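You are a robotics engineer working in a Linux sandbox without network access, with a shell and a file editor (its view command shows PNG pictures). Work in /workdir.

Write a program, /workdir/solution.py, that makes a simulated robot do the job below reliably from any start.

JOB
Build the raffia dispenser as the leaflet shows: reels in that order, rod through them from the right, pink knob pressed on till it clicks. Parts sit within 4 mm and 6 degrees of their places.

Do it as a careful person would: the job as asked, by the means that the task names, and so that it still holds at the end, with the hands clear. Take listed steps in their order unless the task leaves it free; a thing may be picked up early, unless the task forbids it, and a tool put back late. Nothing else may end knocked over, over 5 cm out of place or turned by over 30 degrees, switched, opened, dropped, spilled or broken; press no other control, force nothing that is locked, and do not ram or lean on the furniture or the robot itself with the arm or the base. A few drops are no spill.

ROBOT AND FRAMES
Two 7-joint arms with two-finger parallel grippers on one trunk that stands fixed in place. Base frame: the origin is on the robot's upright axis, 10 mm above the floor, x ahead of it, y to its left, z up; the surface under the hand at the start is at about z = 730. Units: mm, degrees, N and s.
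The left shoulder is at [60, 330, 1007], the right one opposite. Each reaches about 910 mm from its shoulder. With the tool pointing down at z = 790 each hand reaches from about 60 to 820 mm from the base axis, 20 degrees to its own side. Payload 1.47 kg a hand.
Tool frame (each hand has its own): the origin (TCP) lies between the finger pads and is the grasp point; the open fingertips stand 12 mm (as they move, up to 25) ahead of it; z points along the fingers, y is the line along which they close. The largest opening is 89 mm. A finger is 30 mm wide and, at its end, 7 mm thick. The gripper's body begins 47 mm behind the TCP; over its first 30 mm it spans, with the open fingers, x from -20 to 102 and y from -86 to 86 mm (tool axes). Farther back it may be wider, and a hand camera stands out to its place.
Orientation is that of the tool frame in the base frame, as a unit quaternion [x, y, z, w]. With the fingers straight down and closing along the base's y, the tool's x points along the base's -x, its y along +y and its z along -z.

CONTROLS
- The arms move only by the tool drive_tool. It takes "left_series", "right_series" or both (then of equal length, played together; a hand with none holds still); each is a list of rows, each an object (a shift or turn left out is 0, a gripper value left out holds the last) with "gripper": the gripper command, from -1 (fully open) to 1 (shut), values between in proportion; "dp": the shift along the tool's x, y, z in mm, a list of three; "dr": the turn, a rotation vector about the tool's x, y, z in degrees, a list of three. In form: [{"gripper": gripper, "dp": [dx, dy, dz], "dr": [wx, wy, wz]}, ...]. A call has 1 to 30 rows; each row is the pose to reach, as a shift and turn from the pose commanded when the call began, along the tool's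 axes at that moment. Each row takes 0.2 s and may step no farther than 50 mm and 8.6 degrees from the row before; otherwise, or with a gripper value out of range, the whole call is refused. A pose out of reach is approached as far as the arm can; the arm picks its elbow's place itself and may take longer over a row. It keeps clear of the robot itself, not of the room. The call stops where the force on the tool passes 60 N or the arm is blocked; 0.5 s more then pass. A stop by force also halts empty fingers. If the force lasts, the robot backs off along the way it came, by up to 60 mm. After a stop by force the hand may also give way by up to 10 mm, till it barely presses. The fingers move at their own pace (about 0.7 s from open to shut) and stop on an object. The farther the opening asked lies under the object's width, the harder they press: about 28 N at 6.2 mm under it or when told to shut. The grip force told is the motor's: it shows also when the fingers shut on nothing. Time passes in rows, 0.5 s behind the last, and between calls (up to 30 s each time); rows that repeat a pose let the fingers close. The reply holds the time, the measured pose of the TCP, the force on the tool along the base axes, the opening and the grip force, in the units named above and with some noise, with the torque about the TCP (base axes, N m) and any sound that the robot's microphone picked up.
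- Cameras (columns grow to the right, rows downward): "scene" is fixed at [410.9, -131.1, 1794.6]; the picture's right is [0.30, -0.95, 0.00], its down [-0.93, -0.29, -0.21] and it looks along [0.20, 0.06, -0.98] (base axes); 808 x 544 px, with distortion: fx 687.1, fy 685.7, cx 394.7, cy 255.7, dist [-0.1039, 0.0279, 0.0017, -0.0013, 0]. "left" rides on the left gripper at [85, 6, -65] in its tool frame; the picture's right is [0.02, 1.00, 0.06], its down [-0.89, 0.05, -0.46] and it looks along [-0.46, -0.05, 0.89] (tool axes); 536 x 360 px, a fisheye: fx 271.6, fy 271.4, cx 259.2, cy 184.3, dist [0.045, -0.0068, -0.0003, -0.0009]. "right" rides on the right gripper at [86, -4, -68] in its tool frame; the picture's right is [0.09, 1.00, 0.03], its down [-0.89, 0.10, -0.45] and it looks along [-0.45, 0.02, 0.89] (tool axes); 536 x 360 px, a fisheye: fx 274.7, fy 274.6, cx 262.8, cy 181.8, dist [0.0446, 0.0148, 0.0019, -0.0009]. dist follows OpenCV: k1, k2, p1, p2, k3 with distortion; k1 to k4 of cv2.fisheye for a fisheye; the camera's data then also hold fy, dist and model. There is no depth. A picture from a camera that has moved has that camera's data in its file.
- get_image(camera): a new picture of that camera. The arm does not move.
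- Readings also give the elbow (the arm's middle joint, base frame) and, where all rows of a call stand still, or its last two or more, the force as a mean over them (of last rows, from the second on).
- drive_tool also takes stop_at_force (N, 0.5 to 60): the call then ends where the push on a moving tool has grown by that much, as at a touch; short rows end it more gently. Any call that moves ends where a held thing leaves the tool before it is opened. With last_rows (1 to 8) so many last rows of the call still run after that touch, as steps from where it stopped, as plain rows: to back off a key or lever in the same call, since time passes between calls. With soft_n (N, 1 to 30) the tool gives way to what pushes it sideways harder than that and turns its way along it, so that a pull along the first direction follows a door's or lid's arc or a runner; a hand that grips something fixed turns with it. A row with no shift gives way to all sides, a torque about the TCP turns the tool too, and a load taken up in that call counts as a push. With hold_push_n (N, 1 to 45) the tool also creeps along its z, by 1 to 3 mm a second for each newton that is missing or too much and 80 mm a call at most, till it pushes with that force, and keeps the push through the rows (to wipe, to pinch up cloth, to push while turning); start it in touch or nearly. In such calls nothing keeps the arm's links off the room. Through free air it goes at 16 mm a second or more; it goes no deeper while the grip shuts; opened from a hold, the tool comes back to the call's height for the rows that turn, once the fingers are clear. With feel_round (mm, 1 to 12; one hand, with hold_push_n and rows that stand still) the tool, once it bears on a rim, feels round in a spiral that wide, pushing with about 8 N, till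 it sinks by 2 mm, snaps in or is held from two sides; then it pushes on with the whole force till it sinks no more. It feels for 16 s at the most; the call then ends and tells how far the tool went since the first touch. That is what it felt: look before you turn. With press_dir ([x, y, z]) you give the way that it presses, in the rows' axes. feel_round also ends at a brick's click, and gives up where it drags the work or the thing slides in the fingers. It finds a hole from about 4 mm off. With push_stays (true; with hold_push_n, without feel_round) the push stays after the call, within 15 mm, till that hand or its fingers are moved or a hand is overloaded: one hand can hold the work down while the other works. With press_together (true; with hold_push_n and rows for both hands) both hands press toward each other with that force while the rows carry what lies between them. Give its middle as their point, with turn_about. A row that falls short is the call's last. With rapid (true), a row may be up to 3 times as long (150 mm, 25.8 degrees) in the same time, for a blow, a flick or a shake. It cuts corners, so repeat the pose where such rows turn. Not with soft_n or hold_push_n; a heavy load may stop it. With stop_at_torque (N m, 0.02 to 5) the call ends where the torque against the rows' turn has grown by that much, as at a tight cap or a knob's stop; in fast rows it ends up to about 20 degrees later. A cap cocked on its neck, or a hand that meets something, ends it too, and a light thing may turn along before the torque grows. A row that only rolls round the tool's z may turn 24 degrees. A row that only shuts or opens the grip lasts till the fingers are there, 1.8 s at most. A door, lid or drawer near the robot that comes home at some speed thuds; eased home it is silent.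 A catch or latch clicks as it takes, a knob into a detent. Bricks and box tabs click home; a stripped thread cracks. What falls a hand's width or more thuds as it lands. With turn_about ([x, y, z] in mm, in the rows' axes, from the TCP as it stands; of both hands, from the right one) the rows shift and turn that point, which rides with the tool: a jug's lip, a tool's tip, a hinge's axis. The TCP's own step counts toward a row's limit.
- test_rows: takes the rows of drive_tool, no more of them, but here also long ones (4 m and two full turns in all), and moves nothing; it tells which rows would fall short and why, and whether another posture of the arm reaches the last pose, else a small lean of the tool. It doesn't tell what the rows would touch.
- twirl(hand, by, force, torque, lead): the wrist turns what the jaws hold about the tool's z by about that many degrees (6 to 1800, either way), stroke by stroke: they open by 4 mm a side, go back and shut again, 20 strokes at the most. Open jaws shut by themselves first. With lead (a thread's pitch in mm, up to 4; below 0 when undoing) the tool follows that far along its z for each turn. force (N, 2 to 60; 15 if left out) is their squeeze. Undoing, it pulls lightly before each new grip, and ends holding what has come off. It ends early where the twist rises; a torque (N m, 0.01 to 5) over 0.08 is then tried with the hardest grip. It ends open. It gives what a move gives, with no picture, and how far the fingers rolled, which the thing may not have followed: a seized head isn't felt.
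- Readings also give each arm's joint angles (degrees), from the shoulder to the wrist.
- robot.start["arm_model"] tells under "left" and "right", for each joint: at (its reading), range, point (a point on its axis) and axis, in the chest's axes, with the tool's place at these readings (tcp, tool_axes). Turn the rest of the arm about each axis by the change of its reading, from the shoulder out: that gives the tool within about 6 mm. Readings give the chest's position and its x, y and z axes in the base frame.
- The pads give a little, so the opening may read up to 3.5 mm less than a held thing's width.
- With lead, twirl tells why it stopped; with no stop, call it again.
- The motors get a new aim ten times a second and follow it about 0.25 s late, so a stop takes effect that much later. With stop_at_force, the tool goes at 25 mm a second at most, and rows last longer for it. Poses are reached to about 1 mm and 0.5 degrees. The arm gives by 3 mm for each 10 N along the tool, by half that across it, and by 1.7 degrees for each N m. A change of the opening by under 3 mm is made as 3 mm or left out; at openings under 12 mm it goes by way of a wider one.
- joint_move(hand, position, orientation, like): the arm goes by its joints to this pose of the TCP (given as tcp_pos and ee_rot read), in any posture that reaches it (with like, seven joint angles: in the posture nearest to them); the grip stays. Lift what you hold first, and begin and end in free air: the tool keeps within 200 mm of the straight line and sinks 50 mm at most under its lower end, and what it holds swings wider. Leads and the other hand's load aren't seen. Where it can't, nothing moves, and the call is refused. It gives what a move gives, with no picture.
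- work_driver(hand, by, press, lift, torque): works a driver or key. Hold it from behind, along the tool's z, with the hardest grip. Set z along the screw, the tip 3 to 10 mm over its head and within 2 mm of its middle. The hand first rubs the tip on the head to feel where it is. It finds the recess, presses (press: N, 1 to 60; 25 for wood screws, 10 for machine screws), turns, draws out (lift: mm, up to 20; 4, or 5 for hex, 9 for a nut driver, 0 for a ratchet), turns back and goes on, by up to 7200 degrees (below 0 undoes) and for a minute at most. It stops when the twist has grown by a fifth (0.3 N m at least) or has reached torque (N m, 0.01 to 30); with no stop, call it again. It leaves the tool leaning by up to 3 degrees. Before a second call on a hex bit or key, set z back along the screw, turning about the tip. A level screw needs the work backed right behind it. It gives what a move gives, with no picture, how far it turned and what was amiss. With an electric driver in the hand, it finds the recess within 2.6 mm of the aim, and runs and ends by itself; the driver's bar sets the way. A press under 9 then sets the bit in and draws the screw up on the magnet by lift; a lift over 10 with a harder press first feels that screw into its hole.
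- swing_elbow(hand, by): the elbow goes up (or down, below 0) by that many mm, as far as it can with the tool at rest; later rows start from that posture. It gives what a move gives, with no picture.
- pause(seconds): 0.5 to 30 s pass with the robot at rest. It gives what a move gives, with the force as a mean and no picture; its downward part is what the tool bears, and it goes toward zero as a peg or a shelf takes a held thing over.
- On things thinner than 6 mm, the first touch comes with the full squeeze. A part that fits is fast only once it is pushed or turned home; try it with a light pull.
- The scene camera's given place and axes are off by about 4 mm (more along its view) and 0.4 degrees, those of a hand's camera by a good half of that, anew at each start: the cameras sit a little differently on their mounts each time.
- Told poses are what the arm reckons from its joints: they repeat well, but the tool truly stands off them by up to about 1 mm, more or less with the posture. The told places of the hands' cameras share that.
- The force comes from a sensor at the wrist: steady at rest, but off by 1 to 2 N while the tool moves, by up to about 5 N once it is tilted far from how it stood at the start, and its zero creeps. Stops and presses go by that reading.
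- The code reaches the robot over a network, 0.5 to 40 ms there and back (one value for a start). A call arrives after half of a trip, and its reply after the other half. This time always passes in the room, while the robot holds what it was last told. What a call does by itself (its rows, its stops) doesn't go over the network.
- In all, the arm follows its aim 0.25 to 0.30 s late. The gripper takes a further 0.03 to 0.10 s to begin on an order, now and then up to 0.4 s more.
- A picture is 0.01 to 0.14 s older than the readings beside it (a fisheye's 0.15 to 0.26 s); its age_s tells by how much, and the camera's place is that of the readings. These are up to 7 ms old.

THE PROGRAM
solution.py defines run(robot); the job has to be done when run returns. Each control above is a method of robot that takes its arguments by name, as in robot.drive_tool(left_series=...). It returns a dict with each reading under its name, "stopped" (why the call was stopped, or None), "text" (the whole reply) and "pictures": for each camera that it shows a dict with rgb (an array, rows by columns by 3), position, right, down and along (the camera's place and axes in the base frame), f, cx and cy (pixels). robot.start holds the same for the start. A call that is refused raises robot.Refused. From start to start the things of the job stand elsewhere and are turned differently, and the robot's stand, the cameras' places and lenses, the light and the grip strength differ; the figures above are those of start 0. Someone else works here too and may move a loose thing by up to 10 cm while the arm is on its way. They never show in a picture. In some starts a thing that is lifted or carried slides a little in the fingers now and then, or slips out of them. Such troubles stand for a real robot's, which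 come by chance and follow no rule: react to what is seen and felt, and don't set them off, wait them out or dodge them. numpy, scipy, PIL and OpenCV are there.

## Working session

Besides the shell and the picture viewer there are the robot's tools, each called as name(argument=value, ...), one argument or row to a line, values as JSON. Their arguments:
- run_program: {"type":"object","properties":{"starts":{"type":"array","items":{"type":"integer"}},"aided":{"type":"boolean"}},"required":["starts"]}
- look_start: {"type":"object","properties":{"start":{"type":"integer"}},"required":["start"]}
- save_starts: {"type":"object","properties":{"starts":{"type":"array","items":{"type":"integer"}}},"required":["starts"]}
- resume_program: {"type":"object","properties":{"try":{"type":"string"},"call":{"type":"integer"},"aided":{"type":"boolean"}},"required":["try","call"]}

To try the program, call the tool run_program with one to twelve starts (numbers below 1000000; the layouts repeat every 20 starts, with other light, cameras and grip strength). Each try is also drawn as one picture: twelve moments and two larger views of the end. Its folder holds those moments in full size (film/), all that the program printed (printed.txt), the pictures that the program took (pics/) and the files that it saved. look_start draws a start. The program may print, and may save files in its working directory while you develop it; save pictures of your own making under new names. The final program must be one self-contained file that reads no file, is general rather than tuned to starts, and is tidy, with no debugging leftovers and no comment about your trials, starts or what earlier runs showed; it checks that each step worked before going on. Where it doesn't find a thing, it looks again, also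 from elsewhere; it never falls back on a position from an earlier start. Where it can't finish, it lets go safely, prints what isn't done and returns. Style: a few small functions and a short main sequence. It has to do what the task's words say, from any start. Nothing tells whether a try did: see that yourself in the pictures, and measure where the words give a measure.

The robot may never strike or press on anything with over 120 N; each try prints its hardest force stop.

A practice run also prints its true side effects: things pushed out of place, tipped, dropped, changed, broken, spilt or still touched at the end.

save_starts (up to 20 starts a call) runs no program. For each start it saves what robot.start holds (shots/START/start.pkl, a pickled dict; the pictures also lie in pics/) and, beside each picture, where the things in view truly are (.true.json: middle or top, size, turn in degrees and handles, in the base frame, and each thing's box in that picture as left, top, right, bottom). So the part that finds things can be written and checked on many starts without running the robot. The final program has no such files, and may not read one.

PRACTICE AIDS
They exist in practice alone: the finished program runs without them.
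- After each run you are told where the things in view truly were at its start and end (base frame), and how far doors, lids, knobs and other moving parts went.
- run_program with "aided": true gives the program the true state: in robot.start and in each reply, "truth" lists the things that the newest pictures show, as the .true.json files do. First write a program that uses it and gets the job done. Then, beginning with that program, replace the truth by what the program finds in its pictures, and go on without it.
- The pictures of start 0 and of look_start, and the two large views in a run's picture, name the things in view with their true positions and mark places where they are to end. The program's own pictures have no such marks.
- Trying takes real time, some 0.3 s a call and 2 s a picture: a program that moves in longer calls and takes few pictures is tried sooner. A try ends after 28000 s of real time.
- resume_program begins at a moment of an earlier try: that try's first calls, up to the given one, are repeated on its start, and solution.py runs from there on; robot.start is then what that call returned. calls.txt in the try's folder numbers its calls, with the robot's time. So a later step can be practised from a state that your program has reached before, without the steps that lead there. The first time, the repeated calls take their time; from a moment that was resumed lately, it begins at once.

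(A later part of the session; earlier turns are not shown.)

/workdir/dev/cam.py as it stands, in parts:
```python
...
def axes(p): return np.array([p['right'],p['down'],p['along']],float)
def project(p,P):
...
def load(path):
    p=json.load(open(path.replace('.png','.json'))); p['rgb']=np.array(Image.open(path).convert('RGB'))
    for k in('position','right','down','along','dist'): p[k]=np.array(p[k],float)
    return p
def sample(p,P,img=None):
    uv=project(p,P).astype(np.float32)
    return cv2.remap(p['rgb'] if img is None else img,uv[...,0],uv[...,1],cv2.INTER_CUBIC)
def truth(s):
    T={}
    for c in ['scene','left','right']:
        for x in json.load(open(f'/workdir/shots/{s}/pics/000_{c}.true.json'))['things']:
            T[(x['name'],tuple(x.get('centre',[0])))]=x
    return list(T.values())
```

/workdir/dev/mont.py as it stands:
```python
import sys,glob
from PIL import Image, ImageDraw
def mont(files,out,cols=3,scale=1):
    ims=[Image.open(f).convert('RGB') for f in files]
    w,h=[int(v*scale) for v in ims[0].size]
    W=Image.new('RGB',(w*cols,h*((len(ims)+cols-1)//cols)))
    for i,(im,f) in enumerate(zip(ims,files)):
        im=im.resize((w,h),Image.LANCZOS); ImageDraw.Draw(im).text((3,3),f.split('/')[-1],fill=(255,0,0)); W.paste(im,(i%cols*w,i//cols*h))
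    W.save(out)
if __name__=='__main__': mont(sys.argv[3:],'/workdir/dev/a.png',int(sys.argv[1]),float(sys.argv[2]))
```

```bash
cd /workdir; grep -E "^(right|left) t" runs/003_start2/printed.txt | head -40 | cut -c1-190 | sed 's/  */ /g'; grep -v -E "^(right|left) t" runs/003_start2/printed.txt | grep -v left_ | head -20
```

```text
left t 2.1 err [-0.2 0.3 0. ] [ 0. -0. 0.11] None [ 51. -58. -45. 130. -37. 97. -162.] 88.8 [0.0, 0.0, 0.1]
right t 3.9 err [-0.8 -0.3 0. ] [-0.1 -0.24 -0.23] None [ 116. -29. -90. 125. -34. 60. -141.] 88.8 [0.1, -0.3, -0.1]
right t 4.9 err [-0.7 -0.2 0.1] [-0.1 -0.24 -0.23] None [ 116. -29. -90. 125. -34. 60. -141.] 88.8 [-0.4, -0.2, 0.0]
right t 5.9 err [-1. -0.2 0.1] [-0.1 -0.24 -0.23] None [ 116. -29. -90. 125. -34. 60. -141.] 88.8 [-0.2, -0.1, -0.2]
right t 6.9 err [-0.3 -0.6 0.3] [-0.1 -0.24 -0.23] None [ 116. -29. -90. 125. -34. 60. -141.] 88.8 [-0.2, -0.1, -0.1]
right t 7.8 err [ 0.3 -0.3 0.1] [-0.1 -0.24 -0.23] None [ 117. -29. -90. 125. -34. 60. -141.] 88.8 [-0.1, -0.3, -0.1]
right t 8.8 err [-0.7 -0.5 0. ] [-0.1 -0.24 -0.23] None [ 116. -29. -90. 125. -34. 60. -141.] 88.8 [0.1, -0.1, 0.0]
right t 9.8 err [-0.7 -0.3 -0.4] [-0.1 -0.24 -0.23] None [ 116. -29. -90. 125. -34. 60. -141.] 88.8 [0.3, 0.0, 0.1]
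right t 10.7 err [-0.6 -0.3 -0.1] [-0.1 -0.24 -0.23] None [ 117. -29. -91. 125. -35. 59. -141.] 88.8 [-0.1, -0.1, 0.0]
right t 11.7 err [-0.3 0.3 0.5] [-0.1 -0.24 -0.23] None [ 116. -29. -90. 125. -34. 60. -141.] 88.8 [-0.1, 0.3, -0.2]
right t 15.8 err [-0.1 -0.6 -0.2] [-0.11 -0.01 -0.12] None [ 138. -39. -114. 117. -45. 55. -138.] 88.8 [0.1, 0.0, 0.2]
right t 17.6 err [-0.3 -0.3 -0.2] [ 0.24 0.03 -0.14] None [ 118. -12. -104. 144. -63. 16. -116.] 88.8 [0.0, 0.1, -0.3]
right t 19.4 err [-0.1 -0. 0. ] [-0.01 0.11 -0. ] None [ 148. -41. -114. 115. -46. 56. -130.] 88.8 [0.3, -0.2, -0.5]
right t 21.2 err [-0.1 0. -0.3] [-0.01 0.11 -0. ] None [ 126. -37. -111. 122. -44. 53. -146.] 88.8 [0.2, -0.2, -0.4]
right t 23.0 err [-0.6 -0.3 -0.3] [ 0. 0. -0.12] None [ 90. -30. -98. 144. -47. 42. -157.] 88.8 [-0.1, 0.0, -0.1]
right t 24.8 err [-0.2 -0.1 -0.1] [ 0. 0. -0.12] None [ 82. -42. -104. 132. -56. 52. -172.] 88.8 [0.0, 0.0, 0.0]
right t 26.6 err [-0.4 -0.2 0.1] [-0.42 0.08 0.19] None [ 46. -40. -86. 160. -77. 20. -160.] 88.8 [0.1, -0.3, -0.3]
right t 30.0 err [0.3 0.4 0.3] [-0.08 -0.09 -0.03] None [ 68. -16. -80. 152. -28. 34. -85.] 88.8 [-0.1, 0.1, -0.1]
right t 31.2 err [-0.3 -0.4 0.4] [-0.08 -0.09 0.13] None [ 73. -16. -80. 142. -23. 43. -86.] 88.8 [0.4, 0.1, -0.3]
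right t 33.0 err [-0.3 -0.2 0. ] [-0.08 -0.09 0.13] None [ 125. -24. -117. 128. -31. 45. -68.] 88.8 [0.0, -0.3, -0.1]
right t 34.8 err [-0.3 0. -0.5] [-0.08 -0.09 0.13] None [ 145. -27. -120. 124. -33. 46. -51.] 88.8 [0.1, -0.2, -0.2]
right t 36.2 err [ 0.1 -0.2 -0.2] [-0.06 -0.15 -0.03] None [ 165. -32. -126. 113. -45. 64. -34.] 88.8 [0.1, -0.2, 0.4]
right t 38.0 err [-0.7 -0.2 0.1] [ 0.09 -0.08 0.06] None [116. -21. -90. 148. -36. 38. -41.] 88.8 [0.1, -0.2, -0.2]
right t 39.2 err [ 0.3 -0.5 0.3] [ 0.09 -0.08 0.06] None [101. -27. -72. 146. -35. 49. -41.] 88.8 [0.1, -0.2, -0.3]
right t 40.8 err [ 0.2 -0.1 0. ] [0. 0. 0.06] None [134. -16. -94. 140. -25. 42. -39.] 88.8 [0.2, -0.2, -0.4]
right t 42.5 err [ 8.5 -71.2 -0.6] [4.88 0.59 0.17] None [175. -73. -90. 105. -73. 96. 2.] 88.8 [0.2, 0.0, -0.1]
right t 43.7 err [ 8.7 -74.9 -0.5] [4.96 0.67 0.16] None [172. -70. -86. 106. -69. 98. 1.] 88.8 [0.3, 0.0, 0.6]
right t 44.9 err [-63.2 -65.3 5.1] [7. 0.95 0.17] None [175. -71. -92. 91. -73. 100. -11.] 88.8 [0.4, -0.1, 0.1]
right t 46.5 err [-63.3 -66. -6.1] [ 7.01 1. -0.26] None [142. -80. -83. 117. -76. 85. -16.] 88.8 [0.6, -0.1, -0.2]
right t 49.9 err [-63.8 -66.3 -6.8] [ 7.1 0.43 -0.22] None [138. -72. -86. 121. -70. 77. 72.] 88.8 [0.2, -0.1, 0.1]
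right t 52.1 err [-64.4 -61. -19. ] [ 6.96 0.89 -0.22] None [102. -78. -80. 161. -74. 75. 76.] 88.8 [0.4, -0.3, 0.2]
right t 53.9 err [-64.9 -60.9 -30.7] [ 6.95 1. -0.22] None [ 99. -79. -86. 144. -77. 78. 55.] 88.8 [0.4, 0.0, 0.0]
right t 57.3 err [-64.7 -59.1 -36.1] [7.02 0.84 0.07] None [ 97. -72. -92. 139. -74. 70. 136.] 88.8 [0.3, 0.0, 0.2]
right t 59.1 err [-64.9 -57. -42.1] [ 7.35 0.95 -0.23] None [ 83. -87. -98. 131. -62. 69. 109.] 89.1 [2.9, 2.2, 3.9]
right t 61.1 err [-65.3 -60.6 -25.4] [ 7.05 0.73 -0.11] None [ 72. -85. -94. 163. -69. 61. 131.] 88.8 [0.4, 0.0, -0.2]
right t 63.1 err [-63.8 -63.8 -11.2] [7. 0.84 0. ] None [121. -79. -90. 129. -68. 60. 148.] 88.8 [0.2, -0.1, 0.1]
right t 66.3 err [-64.9 -64.5 -55.9] [7.05 1.12 0.12] None [ 75. -88. -82. 136. -76. 91. 24.] 88.8 [0.5, 0.2, 0.3]
right t 69.5 err [-64.9 -63.8 -55.9] [7.19 0.68 0.07] None [ 76. -94. -81. 136. -80. 96. -65.] 88.8 [0.4, -0.4, -0.1]
right t 71.1 err [-67.1 -41.6 -41.3] [6.79 1.8 0.39] None [ 76. -96. -88. 130. -87. 94. -71.] 90.1 [-15.0, 24.7, 46.5]
right t 72.5 err [-66.8 -41.8 -41.3] [6.64 1.79 0.48] None [ 76. -96. -89. 130. -87. 94. -71.] 90.1 [-15.5, 23.1, 46.0]
clock: 14.2
right_tcp_pos: [486.6, -177.2, 901.3]
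right_ee_rot: [-0.059, 0.998, -0.001, 0.002]
right_force: [0.0, 0.0, -0.3]
right_mean force: [-0.04, 0.03, -0.16]
right_torque: [0.0, 0.0, -0.01]
right_opening: 88.8
right_gripper_force: 0.0
right_joint angles: [116.4, -29.2, -89.8, 124.9, -34.5, 60.1, -141.3]
right_elbow: [170.9, -434.8, 1262.9]
chest position: [0.0, 0.1, 1006.9]
chest axes: [[1.0, 0.0, 0.0], [0.0, 1.0, 0.0], [0.0, 0.0, 1.0]]
```

```bash
cd /workdir/dev; python3 -c "
from cam import *
log=pickle.load(open('../runs/003_start2/log.pkl','rb'))
print(len(log),[(i,l['tag']) for i,l in enumerate(log)])
idx=[1,2,3,5,6,8,9,10,11,12,13,15,17,18,19,32,34,35]
t=[]
for i in idx:
    l=log[i]; im=l['pictures'][l['side']]['rgb'].copy(); cv2.putText(im,str(i),(5,20),0,0.7,(255,0,0),2); t.append(im)
Image.fromarray(np.vstack([np.hstack(t[i*3:i*3+3]) for i in range(6)])).save('a.png')"
```

```text
36 [(0, 'base'), (1, 'base'), (2, 'base'), (3, 'base'), (4, 'base'), (5, 'rod'), (6, 'rod'), (7, 'rod'), (8, 'rod'), (9, 'base'), (10, 'base'), (11, 'base'), (12, 'knob'), (13, 'reel'), (14, 'reel'), (15, 'up'), (16, 'up'), (17, 'up'), (18, 'reel'), (19, 'base'), (20, 'base'), (21, 'base'), (22, 'knob'), (23, 'up'), (24, 'finger'), (25, 'finger'), (26, 'finger'), (27, 'finger'), (28, 'finger'), (29, 'up'), (30, 'up'), (31, 'up'), (32, 'held'), (33, 'held'), (34, 'held'), (35, 'held')]
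```

View /workdir/dev/a.png

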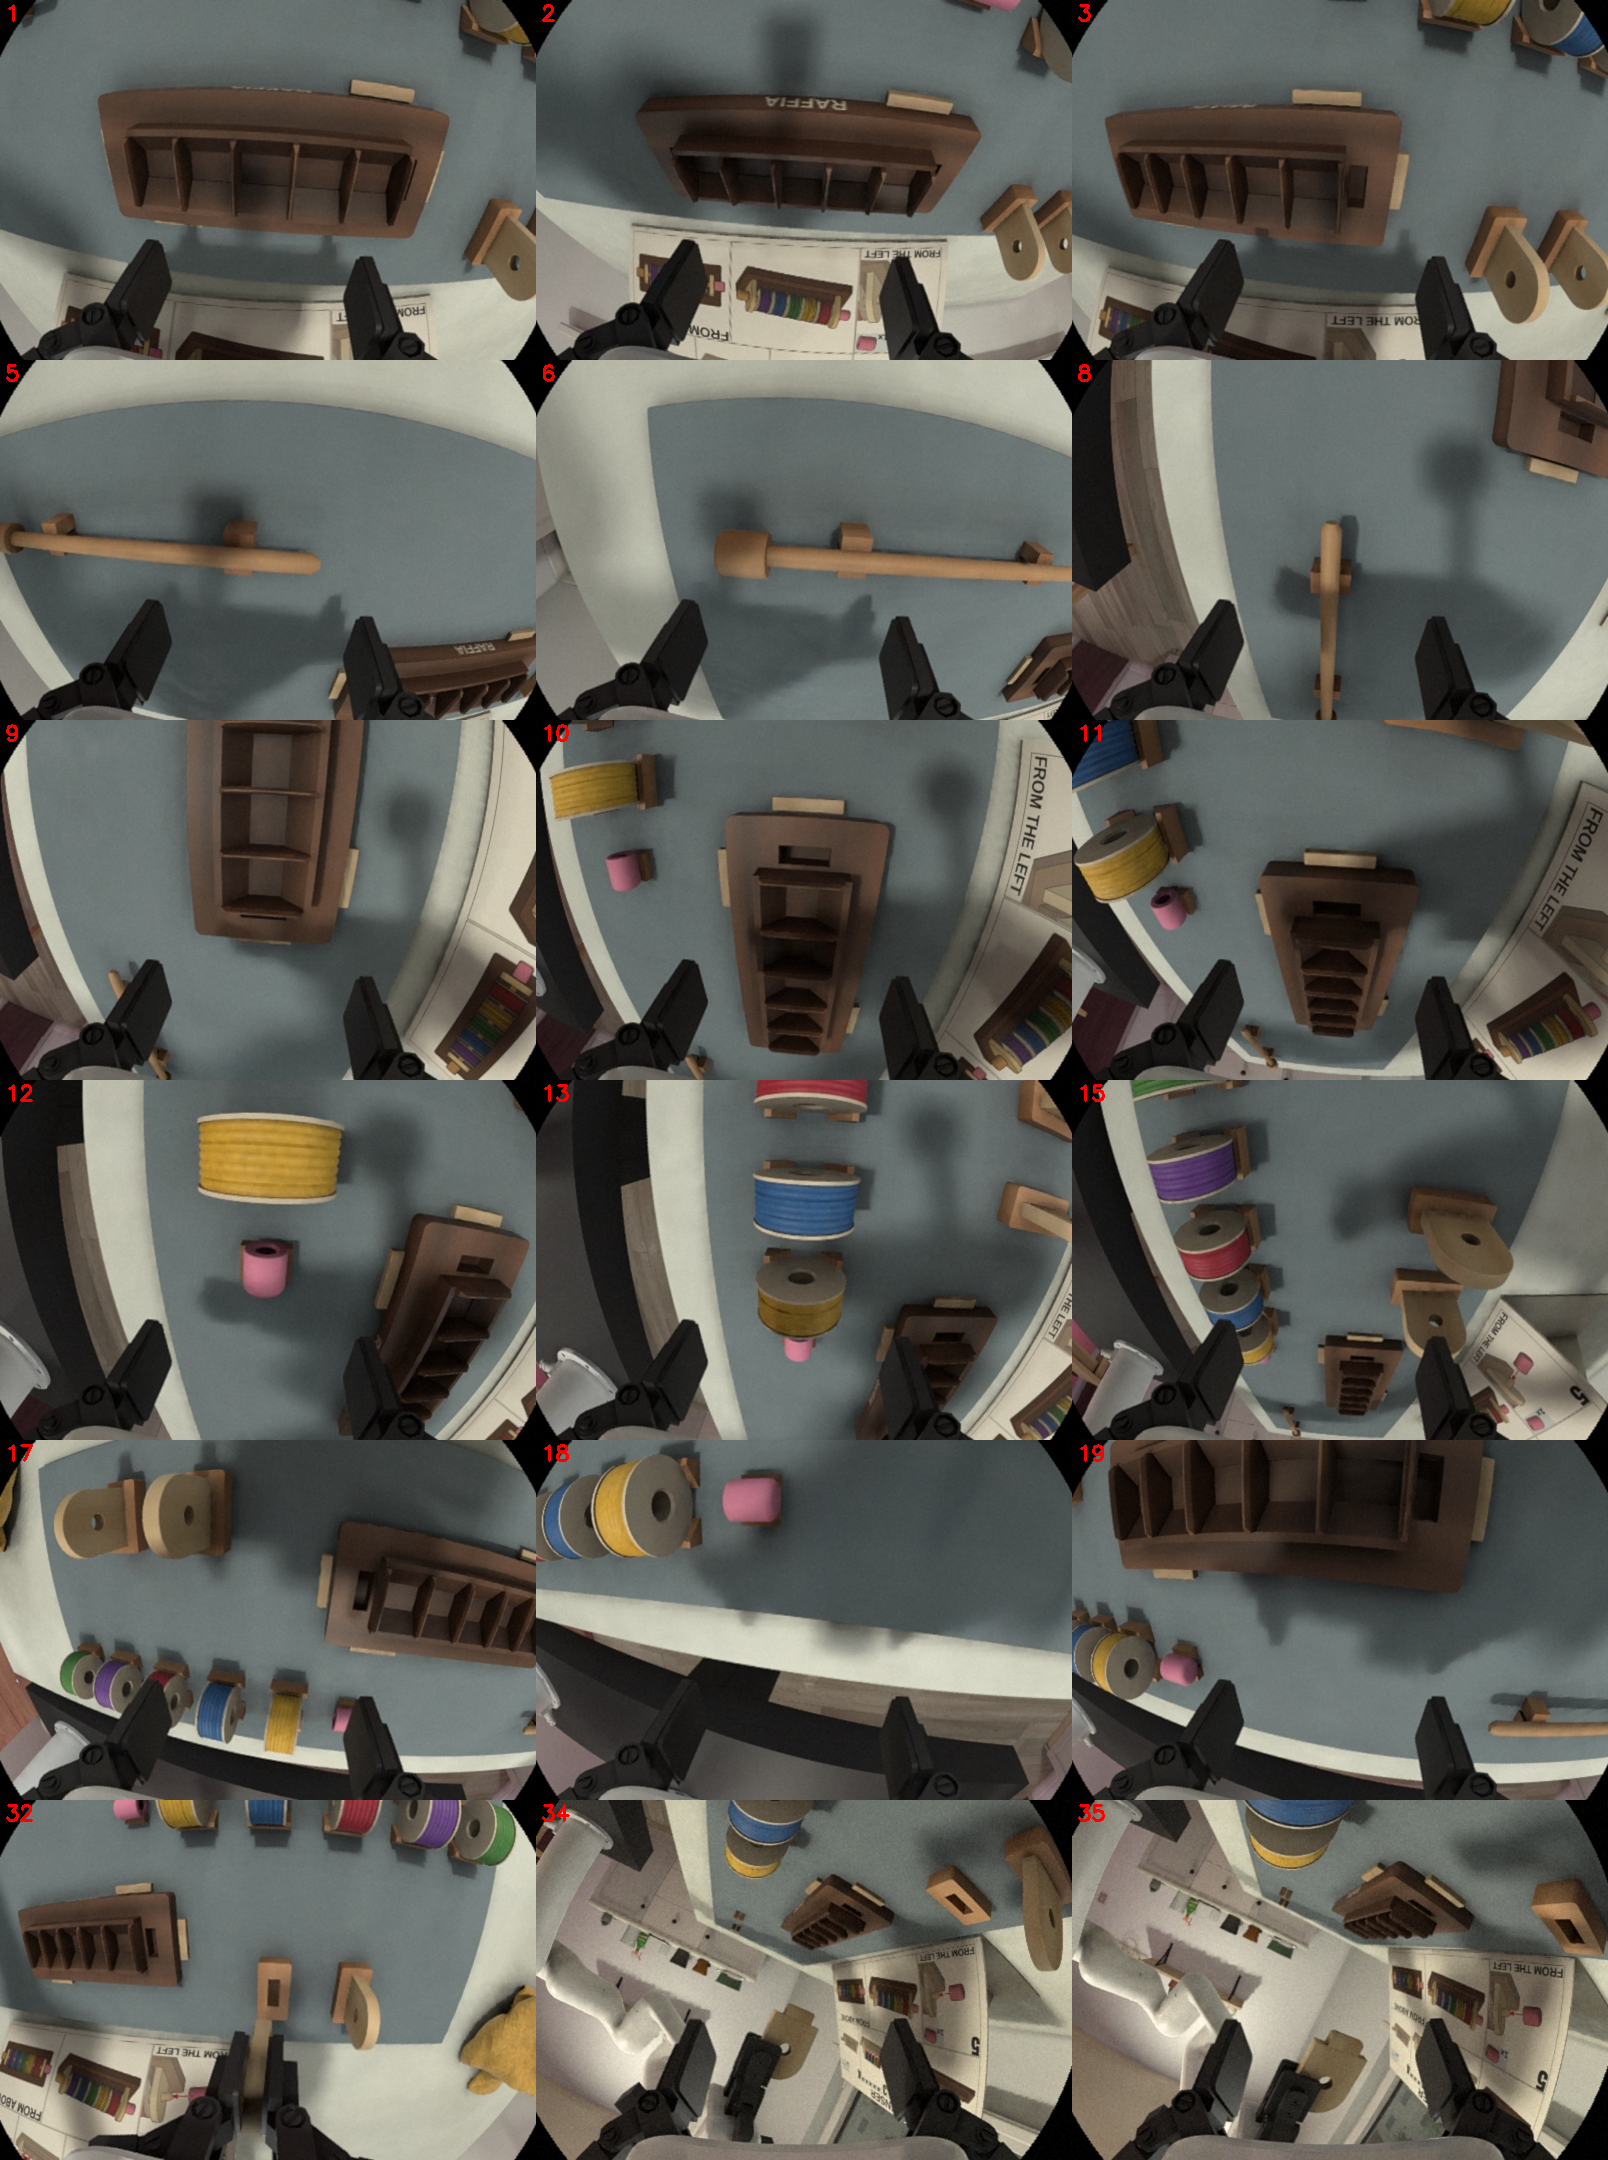

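```bash
cd /workdir/dev; cat > ortho.py <<'E'
from cam import *
from scipy.spatial.transform import Rotation as Rot
def ortho(p,o,u,v,ur,vr,k=6,g=.6,tick=10):
    U,V=np.meshgrid(np.arange(ur[0],ur[1],1/k),np.arange(vr[1],vr[0],-1/k))
    im=sample(p,np.array(o)+U[...,None]*u+V[...,None]*v)
    im=(255*(im/255.)**g).astype(np.uint8)
    for a in range(int(np.ceil(ur[0]/tick))*tick,int(ur[1]),tick):
        for b in range(int(np.ceil(vr[0]/tick))*tick,int(vr[1]),tick):
            cv2.circle(im,(int((a-ur[0])*k),int((vr[1]-b)*k)),1,(0,255,255) if a and b else (255,0,0),-1)
        cv2.putText(im,str(a),(int((a-ur[0])*k)-8,10),0,.35,(0,0,255))
    for b in range(int(np.ceil(vr[0]/tick))*tick,int(vr[1]),tick): cv2.putText(im,str(b),(0,int((vr[1]-b)*k)+3),0,.35,(0,0,255))
    return im
def sheet(ims,out='a.png',W=1600):
    x=y=h=0; pos=[]
    for im in ims:
        if x+im.shape[1]>W: x=0;y+=h+4;h=0
        pos.append((x,y)); x+=im.shape[1]+4; h=max(h,im.shape[0])
    S=Image.new('RGB',(max(p[0]+i.shape[1] for p,i in zip(pos,ims)),y+h))
    for im,q in zip(ims,pos): S.paste(Image.fromarray(im),q)
    S.save('/workdir/dev/'+out)
E
python3 -c "
from ortho import *
log=pickle.load(open('../runs/003_start2/log.pkl','rb'))
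pic=lambda i:log[i]['pictures'][log[i]['side']]
B=Rot.from_euler('z',6.7,degrees=True).as_matrix(); X,Y,Z=B.T
o=np.array([505,-176,0.])
ims=[ortho(pic(3),o+763*Z,-Y,X,(-120,10),(-55,55)),ortho(pic(10),o+763*Z,-Y,X,(-120,10),(-55,55))]
ims+=[ortho(pic(35),[488,-73,920],X,Z,(-35,35),(-45,45)),ortho(pic(3),[526,21,787]-5*Y,X,Z,(-35,35),(-45,45)),ortho(pic(13),[371,-65,776]+12.5*Y,X,Z,(-40,40),(-40,40)),ortho(pic(12),[377,-120,761],-Y,X,(-20,20),(-20,20))]
ims+=[ortho(pic(5),[414,-442,766],-Y,X,(-115,0),(-20,20)),ortho(pic(6),[414,-442,766],-Y,X,(0,115),(-20,20))]
sheet(ims)"
```

```text
(no output)
```

View /workdir/dev/a.png

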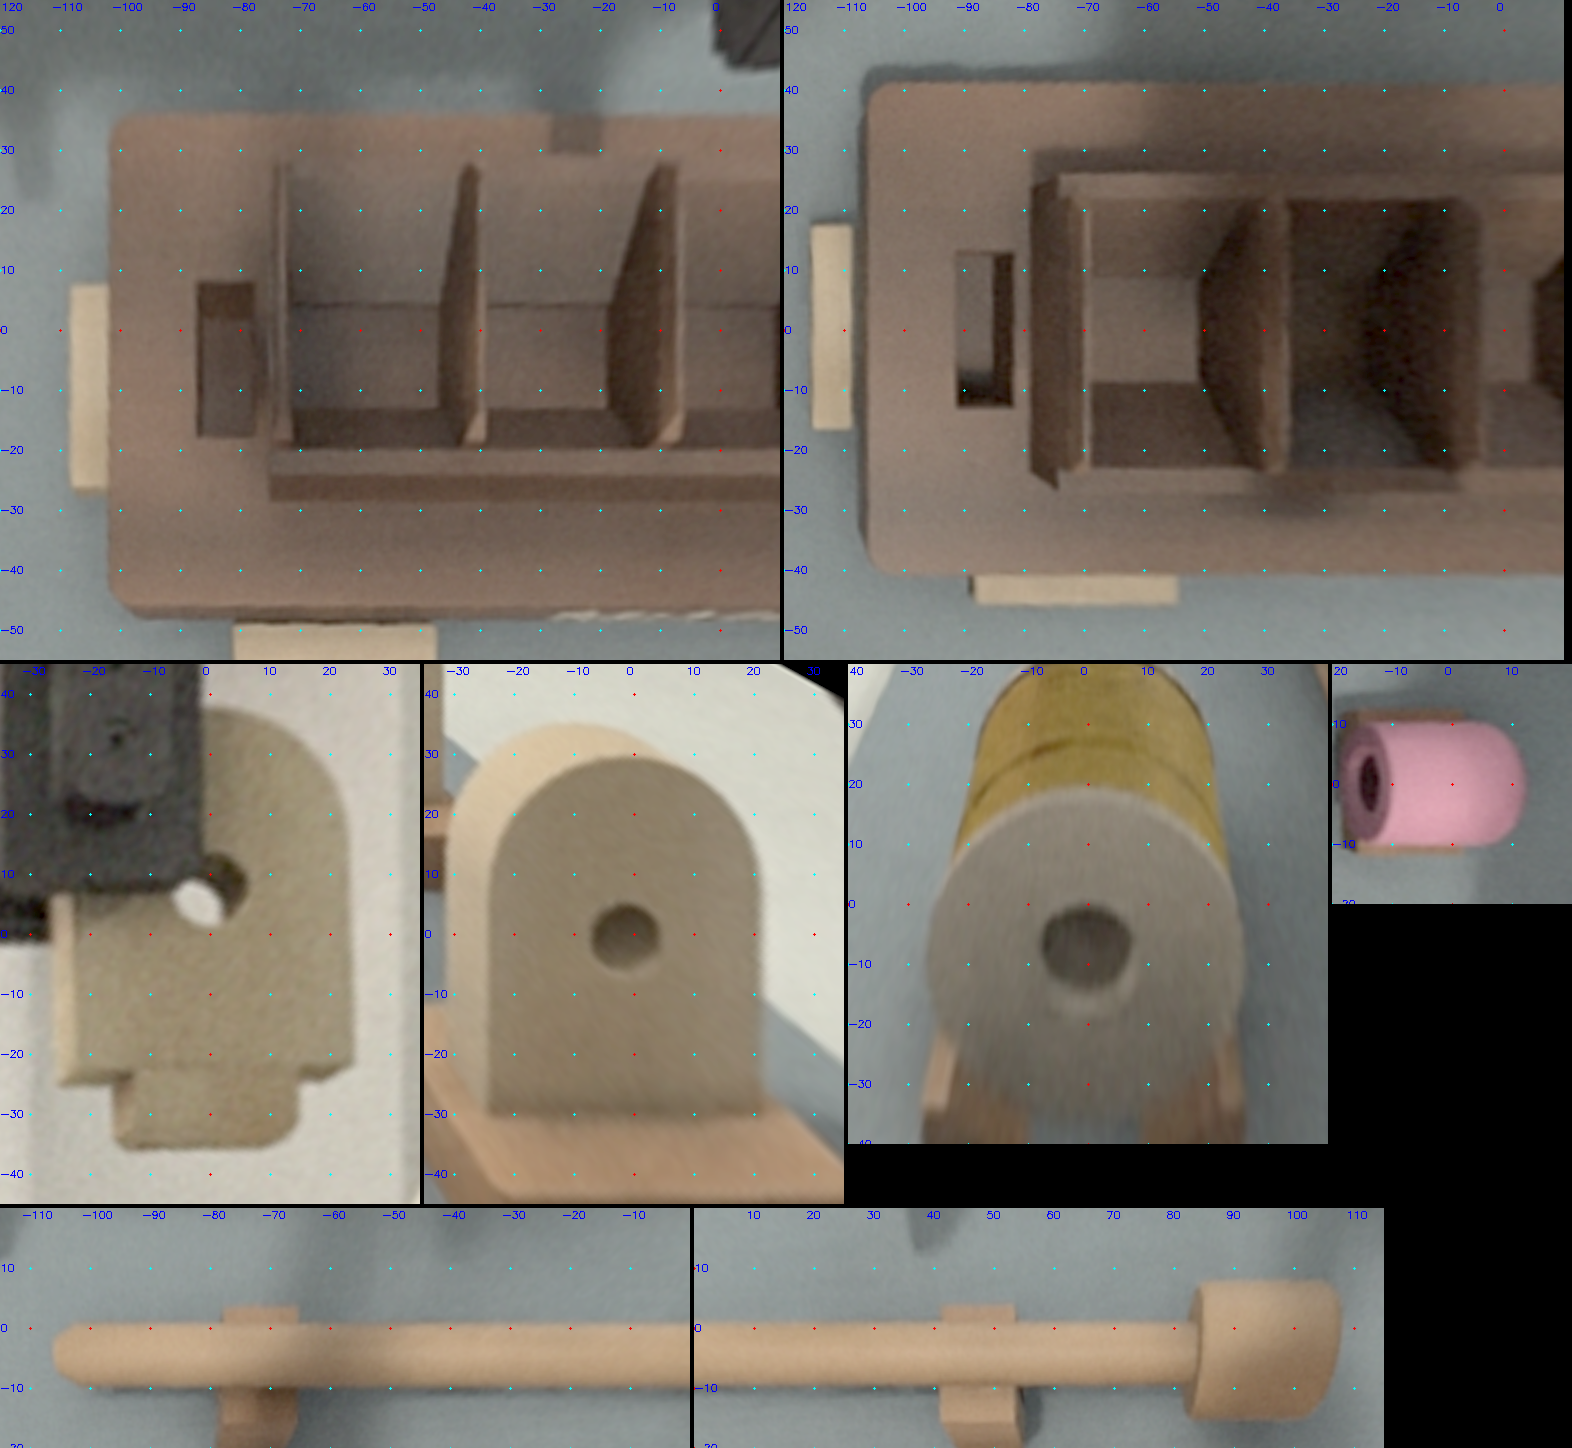

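```bash
cd /workdir/dev; python3 -c "
from cam import *
from collections import defaultdict
D=defaultdict(list)
for s in range(20):
    T=truth(s); b=[x for x in T if 'board' in x['name']][0]; sc=b['size'][0]/800
    base=[x for x in T if 'base' in x['name']][0]
    ups=sorted([x for x in T if 'upr' in x['name']],key=lambda x:x['centre'][1])
    rod=[x for x in T if 'rod' in x['name']][0]; gr=[x for x in T if 'green' in x['name']][0]
    d=np.array(gr['centre'])-rod['centre']; a=np.arctan2(-d[0],d[1])
    R=np.array([[np.cos(a),np.sin(a),0],[-np.sin(a),np.cos(a),0],[0,0,1]])
    for x in T:
        if 'size' in x and 'leaf' not in x['name']:
            n=x['name']+('0' if x is ups[0] else '')
            D[n].append(np.r_[np.array(x['size'])/sc,R@(np.array(x['centre'])-base['centre'])/sc,(np.array(x['foot_top_z'])-base['centre'][2])/sc])
np.set_printoptions(precision=2,suppress=True,linewidth=200)
for k,v in D.items(): print(k[:20].ljust(20),np.mean(v,0),np.std(v,0)[3:6])
"
cat > efit.py <<'E'
from cam import *
from scipy.spatial.transform import Rotation as Rot
from scipy.optimize import least_squares
np.set_printoptions(precision=2,suppress=True,linewidth=200)
def corrected(p,c):
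    A=axes(p); q=dict(p); q['position']=p['position']+np.asarray(c[:3])@A
    A=Rot.from_rotvec(c[3:6],degrees=True).as_matrix().T@A
    q['right'],q['down'],q['along']=A
    if len(c)>6: q['f']=p['f']*(1+c[6]/100); q['fy']=p['fy']*(1+c[6]/100); q['cx']=p['cx']+c[7]; q['cy']=p['cy']+c[8]
    return q
def seg(a,b,n):
    a,b=np.array(a,float),np.array(b,float); t=(np.arange(n)+.5)[:,None]/n
    return np.c_[a+(b-a)*t,np.tile((b-a)/np.linalg.norm(b-a),(n,1))]
def arc(c,r,n,a0=0,a1=360):
    a=np.radians(a0+(a1-a0)*(np.arange(n)+.5)/n)
    return np.c_[np.array(c)+r*np.c_[np.cos(a),0*a,np.sin(a)],-np.sin(a),0*a,np.cos(a)]
def search(p,E,rng,thr=2.):
    uv=project(p,E[:,:3]); t=project(p,E[:,:3]+E[:,3:]*.1)-uv; t/=np.linalg.norm(t,axis=1,keepdims=True)+1e-12
    n=np.c_[-t[:,1],t[:,0]]; o=np.arange(-rng-1,rng+1.01,.5)
    img=p['rgb'].astype(np.float32); prof=0
    for k in(-2,-1,0,1,2):
        g=(uv[:,None]+n[:,None]*o[None,:,None]+k*t[:,None]).astype(np.float32)
        prof=prof+cv2.remap(img,g[...,0],g[...,1],cv2.INTER_CUBIC,borderMode=cv2.BORDER_REPLICATE)/5
    G=np.linalg.norm(prof[:,3:]-prof[:,:-3],axis=2)/1.5; oo=(o[3:]+o[:-3])/2
    i=np.argmax(G,1); ok=(i>0)&(i<G.shape[1]-1); i=np.clip(i,1,G.shape[1]-2); r=np.arange(len(i))
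    a,b,c=G[r,i-1],G[r,i],G[r,i+1]; d=oo[i]+.25*(a-c)/(a-2*b+c-1e-9)
    h,w=img.shape[:2]
    ok&=(b>thr)&(uv[:,0]>4)&(uv[:,0]<w-5)&(uv[:,1]>4)&(uv[:,1]<h-5)&(np.hypot(uv[:,0]-p['cx'],uv[:,1]-p['cy'])<1.03*p['f'])
    return uv+n*np.where(ok,d,0)[:,None],n,ok,b
def fit(model,P,free,pics,ranges=(8,5,3,2,2),prior={},verbose=True):
    P=dict(P); CK=['c%d'%i for i in range(9)]
    for k in CK: P.setdefault(k,0.)
    def cams(P):
        out=[]
        for j,p in enumerate(pics):
            q=corrected(p,[P[k] for k in CK]); q['position']=q['position']+[P.get(f'v{j}{a}',0) for a in 'xyz']; out.append(q)
        return out
    for rng in ranges:
        M=[search(q,model(P,q),rng) for q in cams(P)]
        def res(x):
            Q=dict(P,**dict(zip(free,x)))
            return np.concatenate([np.nan_to_num(((project(q,model(Q,q)[:,:3])-m)*n).sum(1)[ok]) for q,(m,n,ok,b) in zip(cams(Q),M)]+[[(Q[k]-v[0])/v[1] for k,v in prior.items()]])
        r=least_squares(res,[P[k] for k in free],loss='cauchy',f_scale=rng/8,max_nfev=25,x_scale='jac'); P.update(zip(free,r.x))
    if verbose: print('n',len(r.fun),'med',np.median(abs(r.fun)).round(3),{k:round(float(P[k]),3 if k=='s' else 2) for k in free})
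    return P,cams(P)
def overlay(model,P,q,k=3,pad=12,g=.6):
    E=model(P,q); E=E[np.isfinite(E).all(1)]; uv=project(q,E[:,:3]); h,w=q['rgb'].shape[:2]
    x0,y0=np.clip(uv.min(0)-pad,0,[w-20,h-20]).astype(int); x1,y1=np.clip(uv.max(0)+pad,20,[w,h]).astype(int)
    im=cv2.resize((255*(q['rgb'][y0:y1,x0:x1]/255.)**g).astype(np.uint8),None,fx=k,fy=k,interpolation=cv2.INTER_CUBIC)
    m,n,ok,b=search(q,E,2); d=abs(((m-uv)*n).sum(1))
    for u,o,e in zip(uv,ok,d): cv2.circle(im,tuple(np.round(((u-[x0,y0]+.5)*k-.5)*16).astype(int)),16,(0,255,0) if o and e<.5 else (255,0,0),-1,cv2.LINE_AA,4)
    return im
def place(E,P):
    R=Rot.from_euler('zyx',[P['yaw'],P.get('ry',0),P.get('rx',0)],degrees=True).as_matrix()
    return np.c_[E[:,:3]*P['s']@R.T+[P['x'],P['y'],P['z']],E[:,3:]@R.T]
def local(pt,P):
    R=Rot.from_euler('zyx',[P['yaw'],P.get('ry',0),P.get('rx',0)],degrees=True).as_matrix()
    return (pt-np.array([P['x'],P['y'],P['z']]))@R/P['s']
E
cat > fb.py <<'E'
from efit import *; from ortho import sheet
import warnings; warnings.filterwarnings('ignore')
log=pickle.load(open('../runs/003_start2/log.pkl','rb'))
pic=lambda i:log[i]['pictures'][log[i]['side']]
def base(P,q):
    e=local(q['position'],P); W,L,H=P['W'],P['L'],P['H']; E=[]
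    def add(s,vis=True): E.append(s if vis else s*np.nan)
    for s in(-1,1):
        add(seg([s*W,-L+6,0],[s*W,L-6,0],40)); add(seg([-W+6,s*L,0],[W-6,s*L,0],16))
        add(seg([s*W,-L+6,-H],[s*W,L-6,-H],40),s*e[0]>W+25); add(seg([-W+6,s*L,-H],[W-6,s*L,-H],16),s*e[1]>L+25)
        if P['fine']:
            for t in(-1,1):
                add(seg([-P['sx']+1,s*P['sy']+t*P['sw'],0],[P['sx']-1,s*P['sy']+t*P['sw'],0],8),s*e[1]>50)
                add(seg([t*P['sx'],s*P['sy']-P['sw']+1,0],[t*P['sx'],s*P['sy']+P['sw']-1,0],4),s*e[1]>50)
            add(seg([s*P['a0'],-74,0],[s*P['a0'],74,0],30),s*e[0]>40)
            add(seg([s*P['a1'],-74,P['h1']],[s*P['a1'],74,P['h1']],30),s*e[0]>-10)
            add(seg([s*P['a2'],-74,P['h2']],[s*P['a2'],74,P['h2']],30))
    return place(np.vstack(E),P)
if __name__=='__main__':
    P=dict(x=505,y=-176,z=763,yaw=6.7,s=811/800,W=42,L=102.5,H=16,sx=13.5,sy=83,sw=5,a0=27,a1=24,h1=8,a2=20,h2=12,fine=0)
    ids=[0,1,2,3,4,9,10,11,12,16,17,19]
    pics=[pic(i) for i in ids]; C=['c%d'%i for i in range(6)]
    P,_=fit(base,P,['x','y','z','yaw']+C,pics,(12,10,8,5))
    P,cs=fit(base,P,['x','y','z','yaw','W','L','H']+C,pics,(5,3,2))
    P['fine']=1
    P,cs=fit(base,P,['x','y','z','yaw','W','L','H','sx','sy','sw','a0','a1','h1','a2','h2']+C,pics,(5,4,3,2,2))
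    pickle.dump(P,open('Pb.pkl','wb'))
    sheet([overlay(base,P,cs[i],2) for i in(1,2,3,4,5,6,7)])
E
python3 fb.py
```

```text
dispenser upright0   [ 45.73   9.59  71.51  43.11 190.46  21.8  -13.83  57.53] [0.4  0.38 0.42]
dispenser upright    [ 45.73   9.59  71.51  42.95 261.89  21.8  -13.83  57.53] [0.4  0.36 0.42]
red raffia reel      [  51.28   51.28   24.75 -118.93  238.36   10.92  -14.77   36.67] [0.35 0.88 0.43]
yellow raffia reel   [  51.28   51.28   24.75 -118.8   124.08   10.97  -14.77   36.67] [0.34 1.43 0.44]
green raffia reel    [  51.28   51.28   24.75 -118.94  352.23   10.97  -14.77   36.67] [0.32 0.88 0.44]
blue raffia reel     [  51.28   51.28   24.75 -118.99  180.98   10.92  -14.77   36.67] [0.39 0.4  0.43]
purple raffia reel   [  51.28   51.28   24.75 -118.89  295.7    10.92  -14.77   36.67] [0.43 1.97 0.43]
dispenser rod        [  20.92   20.92  211.49 -118.94 -250.44    1.38   -9.16   11.91] [0.32 0.35 0.48]
end knob             [  20.92   20.92   22.78 -118.8    69.13   -3.35  -13.83    7.38] [0.35 1.57 0.49]
raffia dispenser pro [800.   295.21  24.75 -38.09  -0.01 -13.78 -26.19  -1.38] [0.32 0.39 0.42]
dispenser base       [204.75  85.74  35.24   0.     0.     0.   -17.62  17.62] [0. 0. 0.]
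n 1255 med 0.895 {'x': 504.26, 'y': -175.42, 'z': 764.93, 'yaw': 6.21, 'c0': -1.13, 'c1': 6.59, 'c2': -5.4, 'c3': 0.38, 'c4': 0.1, 'c5': 0.35}
n 1218 med 0.263 {'x': 505.23, 'y': -175.85, 'z': 761.84, 'yaw': 6.5, 'W': 42.8, 'L': 102.4, 'H': 14.46, 'c0': 0.45, 'c1': 3.9, 'c2': -4.36, 'c3': -0.19, 'c4': -0.14, 'c5': 0.11}
n 2482 med 0.276 {'x': 505.18, 'y': -175.64, 'z': 761.94, 'yaw': 6.48, 'W': 42.77, 'L': 102.25, 'H': 14.59, 'sx': 13.61, 'sy': 81.4, 'sw': 5.12, 'a0': 24.56, 'a1': 22.1, 'h1': 5.84, 'a2': 20.98, 'h2': 13.61, 'c0': 0.3, 'c1': 4.03, 'c2': -4.39, 'c3': -0.14, 'c4': -0.08, 'c5': 0.16}
```

View /workdir/dev/a.png

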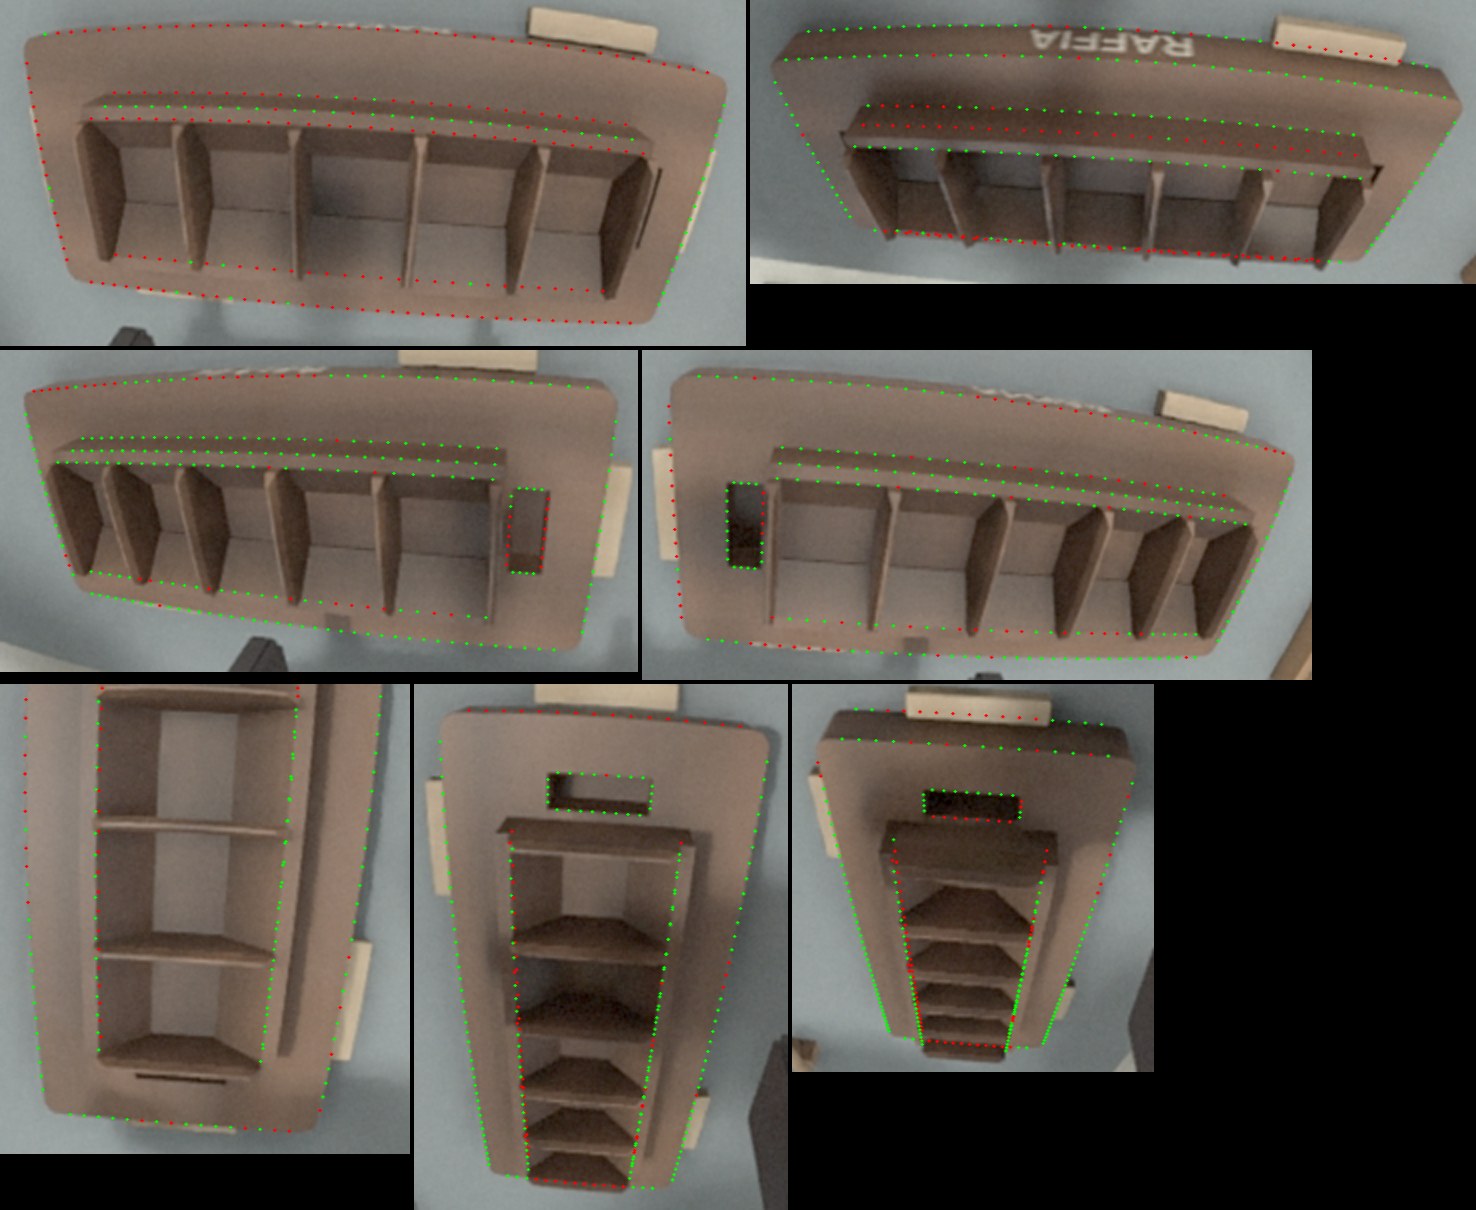

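```bash
cd /workdir/dev; cat > fb2.py <<'E'
from fb import *
P=pickle.load(open('Pb.pkl','rb')); P.update(a1=24.5,h1=13.6)
ids=[0,1,2,3,4,9,10,11,12,16,17,19]
pics=[pic(i) for i in ids]; C=['c%d'%i for i in range(6)]
G=['x','y','z','yaw','W','L','H','sx','sy','sw','a0','a1','h1','a2','h2']
P1,cs=fit(base,P,G+C,pics,(3,2,2))
P2,cs=fit(base,P1,G+C+['c6','c7','c8'],pics,(3,2,2))
V=[f'v{j}{a}' for j in range(len(ids)) for a in 'xyz']
for v in V:P1[v]=0.
P3,cs=fit(base,P1,G+C+V,pics,(3,2,2),prior={v:(0,1.5) for v in V})
pickle.dump(P3,open('Pb3.pkl','wb'))
P4,cs=fit(base,P3,G+C+V+['c6','c7','c8'],pics,(2,2),prior={v:(0,1.5) for v in V})
for i in ids:
    l=log[i]; R=Rot.from_quat(l['right_ee_rot']); p=pic(i)
    print(i,R.inv().apply(p['position']-l['right_tcp_pos']),p['age_s'],np.round(l['right_joint angles']))
E
time python3 fb2.py
```

```text
n 2523 med 0.249 {'x': 505.21, 'y': -175.68, 'z': 761.89, 'yaw': 6.49, 'W': 42.79, 'L': 102.29, 'H': 14.59, 'sx': 13.63, 'sy': 81.46, 'sw': 5.12, 'a0': 24.58, 'a1': 24.86, 'h1': 13.52, 'a2': 21.0, 'h2': 13.58, 'c0': 0.3, 'c1': 3.91, 'c2': -4.43, 'c3': -0.18, 'c4': -0.08, 'c5': 0.14}
n 2530 med 0.236 {'x': 505.22, 'y': -175.76, 'z': 761.8, 'yaw': 6.51, 'W': 42.81, 'L': 102.35, 'H': 14.59, 'sx': 13.63, 'sy': 81.61, 'sw': 5.12, 'a0': 24.57, 'a1': 24.83, 'h1': 13.47, 'a2': 20.98, 'h2': 13.58, 'c0': 0.13, 'c1': 3.73, 'c2': -4.23, 'c3': 0.07, 'c4': -0.58, 'c5': 0.12, 'c6': -0.09, 'c7': -2.44, 'c8': -1.24}
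n 2554 med 0.145 {'x': 505.21, 'y': -175.86, 'z': 761.74, 'yaw': 6.53, 'W': 42.85, 'L': 102.38, 'H': 14.64, 'sx': 13.62, 'sy': 82.02, 'sw': 5.06, 'a0': 24.66, 'a1': 24.88, 'h1': 13.51, 'a2': 21.03, 'h2': 13.64, 'c0': 0.25, 'c1': 3.52, 'c2': -4.55, 'c3': -0.27, 'c4': -0.08, 'c5': 0.12, 'v0x': -0.13, 'v0y': -0.08, 'v0z': -0.2, 'v1x': -0.22, 'v1y': 0.16, 'v1z': -0.42, 'v2x': 0.08, 'v2y': -0.29, 'v2z': 0.02, 'v3x': 0.05, 'v3y': -0.06, 'v3z': 0.02, 'v4x': 0.36, 'v4y': -0.67, 'v4z': 0.04, 'v5x': 0.04, 'v5y': -0.01, 'v5z': 0.19, 'v6x': 0.1, 'v6y': 0.36, 'v6z': 0.01, 'v7x': -0.06, 'v7y': 0.07, 'v7z': 0.13, 'v8x': 0.04, 'v8y': 0.3, 'v8z': -0.3, 'v9x': 0.47, 'v9y': -0.02, 'v9z': -0.06, 'v10x': -0.3, 'v10y': -0.19, 'v10z': 0.05, 'v11x': -0.19, 'v11y': 0.09, 'v11z': 0.23}
n 2556 med 0.14 {'x': 505.23, 'y': -175.84, 'z': 761.58, 'yaw': 6.57, 'W': 42.84, 'L': 102.34, 'H': 14.63, 'sx': 13.63, 'sy': 81.98, 'sw': 5.05, 'a0': 24.67, 'a1': 24.88, 'h1': 13.48, 'a2': 21.03, 'h2': 13.62, 'c0': 0.21, 'c1': 3.3, 'c2': -4.48, 'c3': -0.13, 'c4': -0.32, 'c5': 0.07, 'v0x': -0.15, 'v0y': -0.08, 'v0z': -0.24, 'v1x': -0.17, 'v1y': 0.22, 'v1z': -0.46, 'v2x': 0.08, 'v2y': -0.21, 'v2z': -0.05, 'v3x': 0.07, 'v3y': -0.06, 'v3z': -0.11, 'v4x': 0.4, 'v4y': -0.6, 'v4z': 0.09, 'v5x': 0.1, 'v5y': 0.01, 'v5z': 0.15, 'v6x': 0.06, 'v6y': 0.3, 'v6z': 0.02, 'v7x': -0.12, 'v7y': 0.04, 'v7z': 0.13, 'v8x': 0.03, 'v8y': 0.25, 'v8z': -0.26, 'v9x': 0.26, 'v9y': -0.03, 'v9z': 0.05, 'v10x': -0.24, 'v10y': -0.22, 'v10z': 0.19, 'v11x': -0.18, 'v11y': 0.09, 'v11z': 0.14, 'c6': 0.06, 'c7': -1.15, 'c8': -0.82}Traceback (most recent call last):
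  File "/workdir/dev/fb2.py", line 14, in <module>
    l=log[i]; R=Rot.from_quat(l['right_ee_rot']); p=pic(i)
                              ~^^^^^^^^^^^^^^^^
KeyError: 'right_ee_rot'

real	0m25.520s
user	0m37.875s
sys	0m0.088s
```

```bash
cd /workdir; python3 dev/mont.py 4 0.75 $(for i in $(seq 0 19); do echo shots/$i/pics/000_right.png; done)
```

```text
(no output)
```

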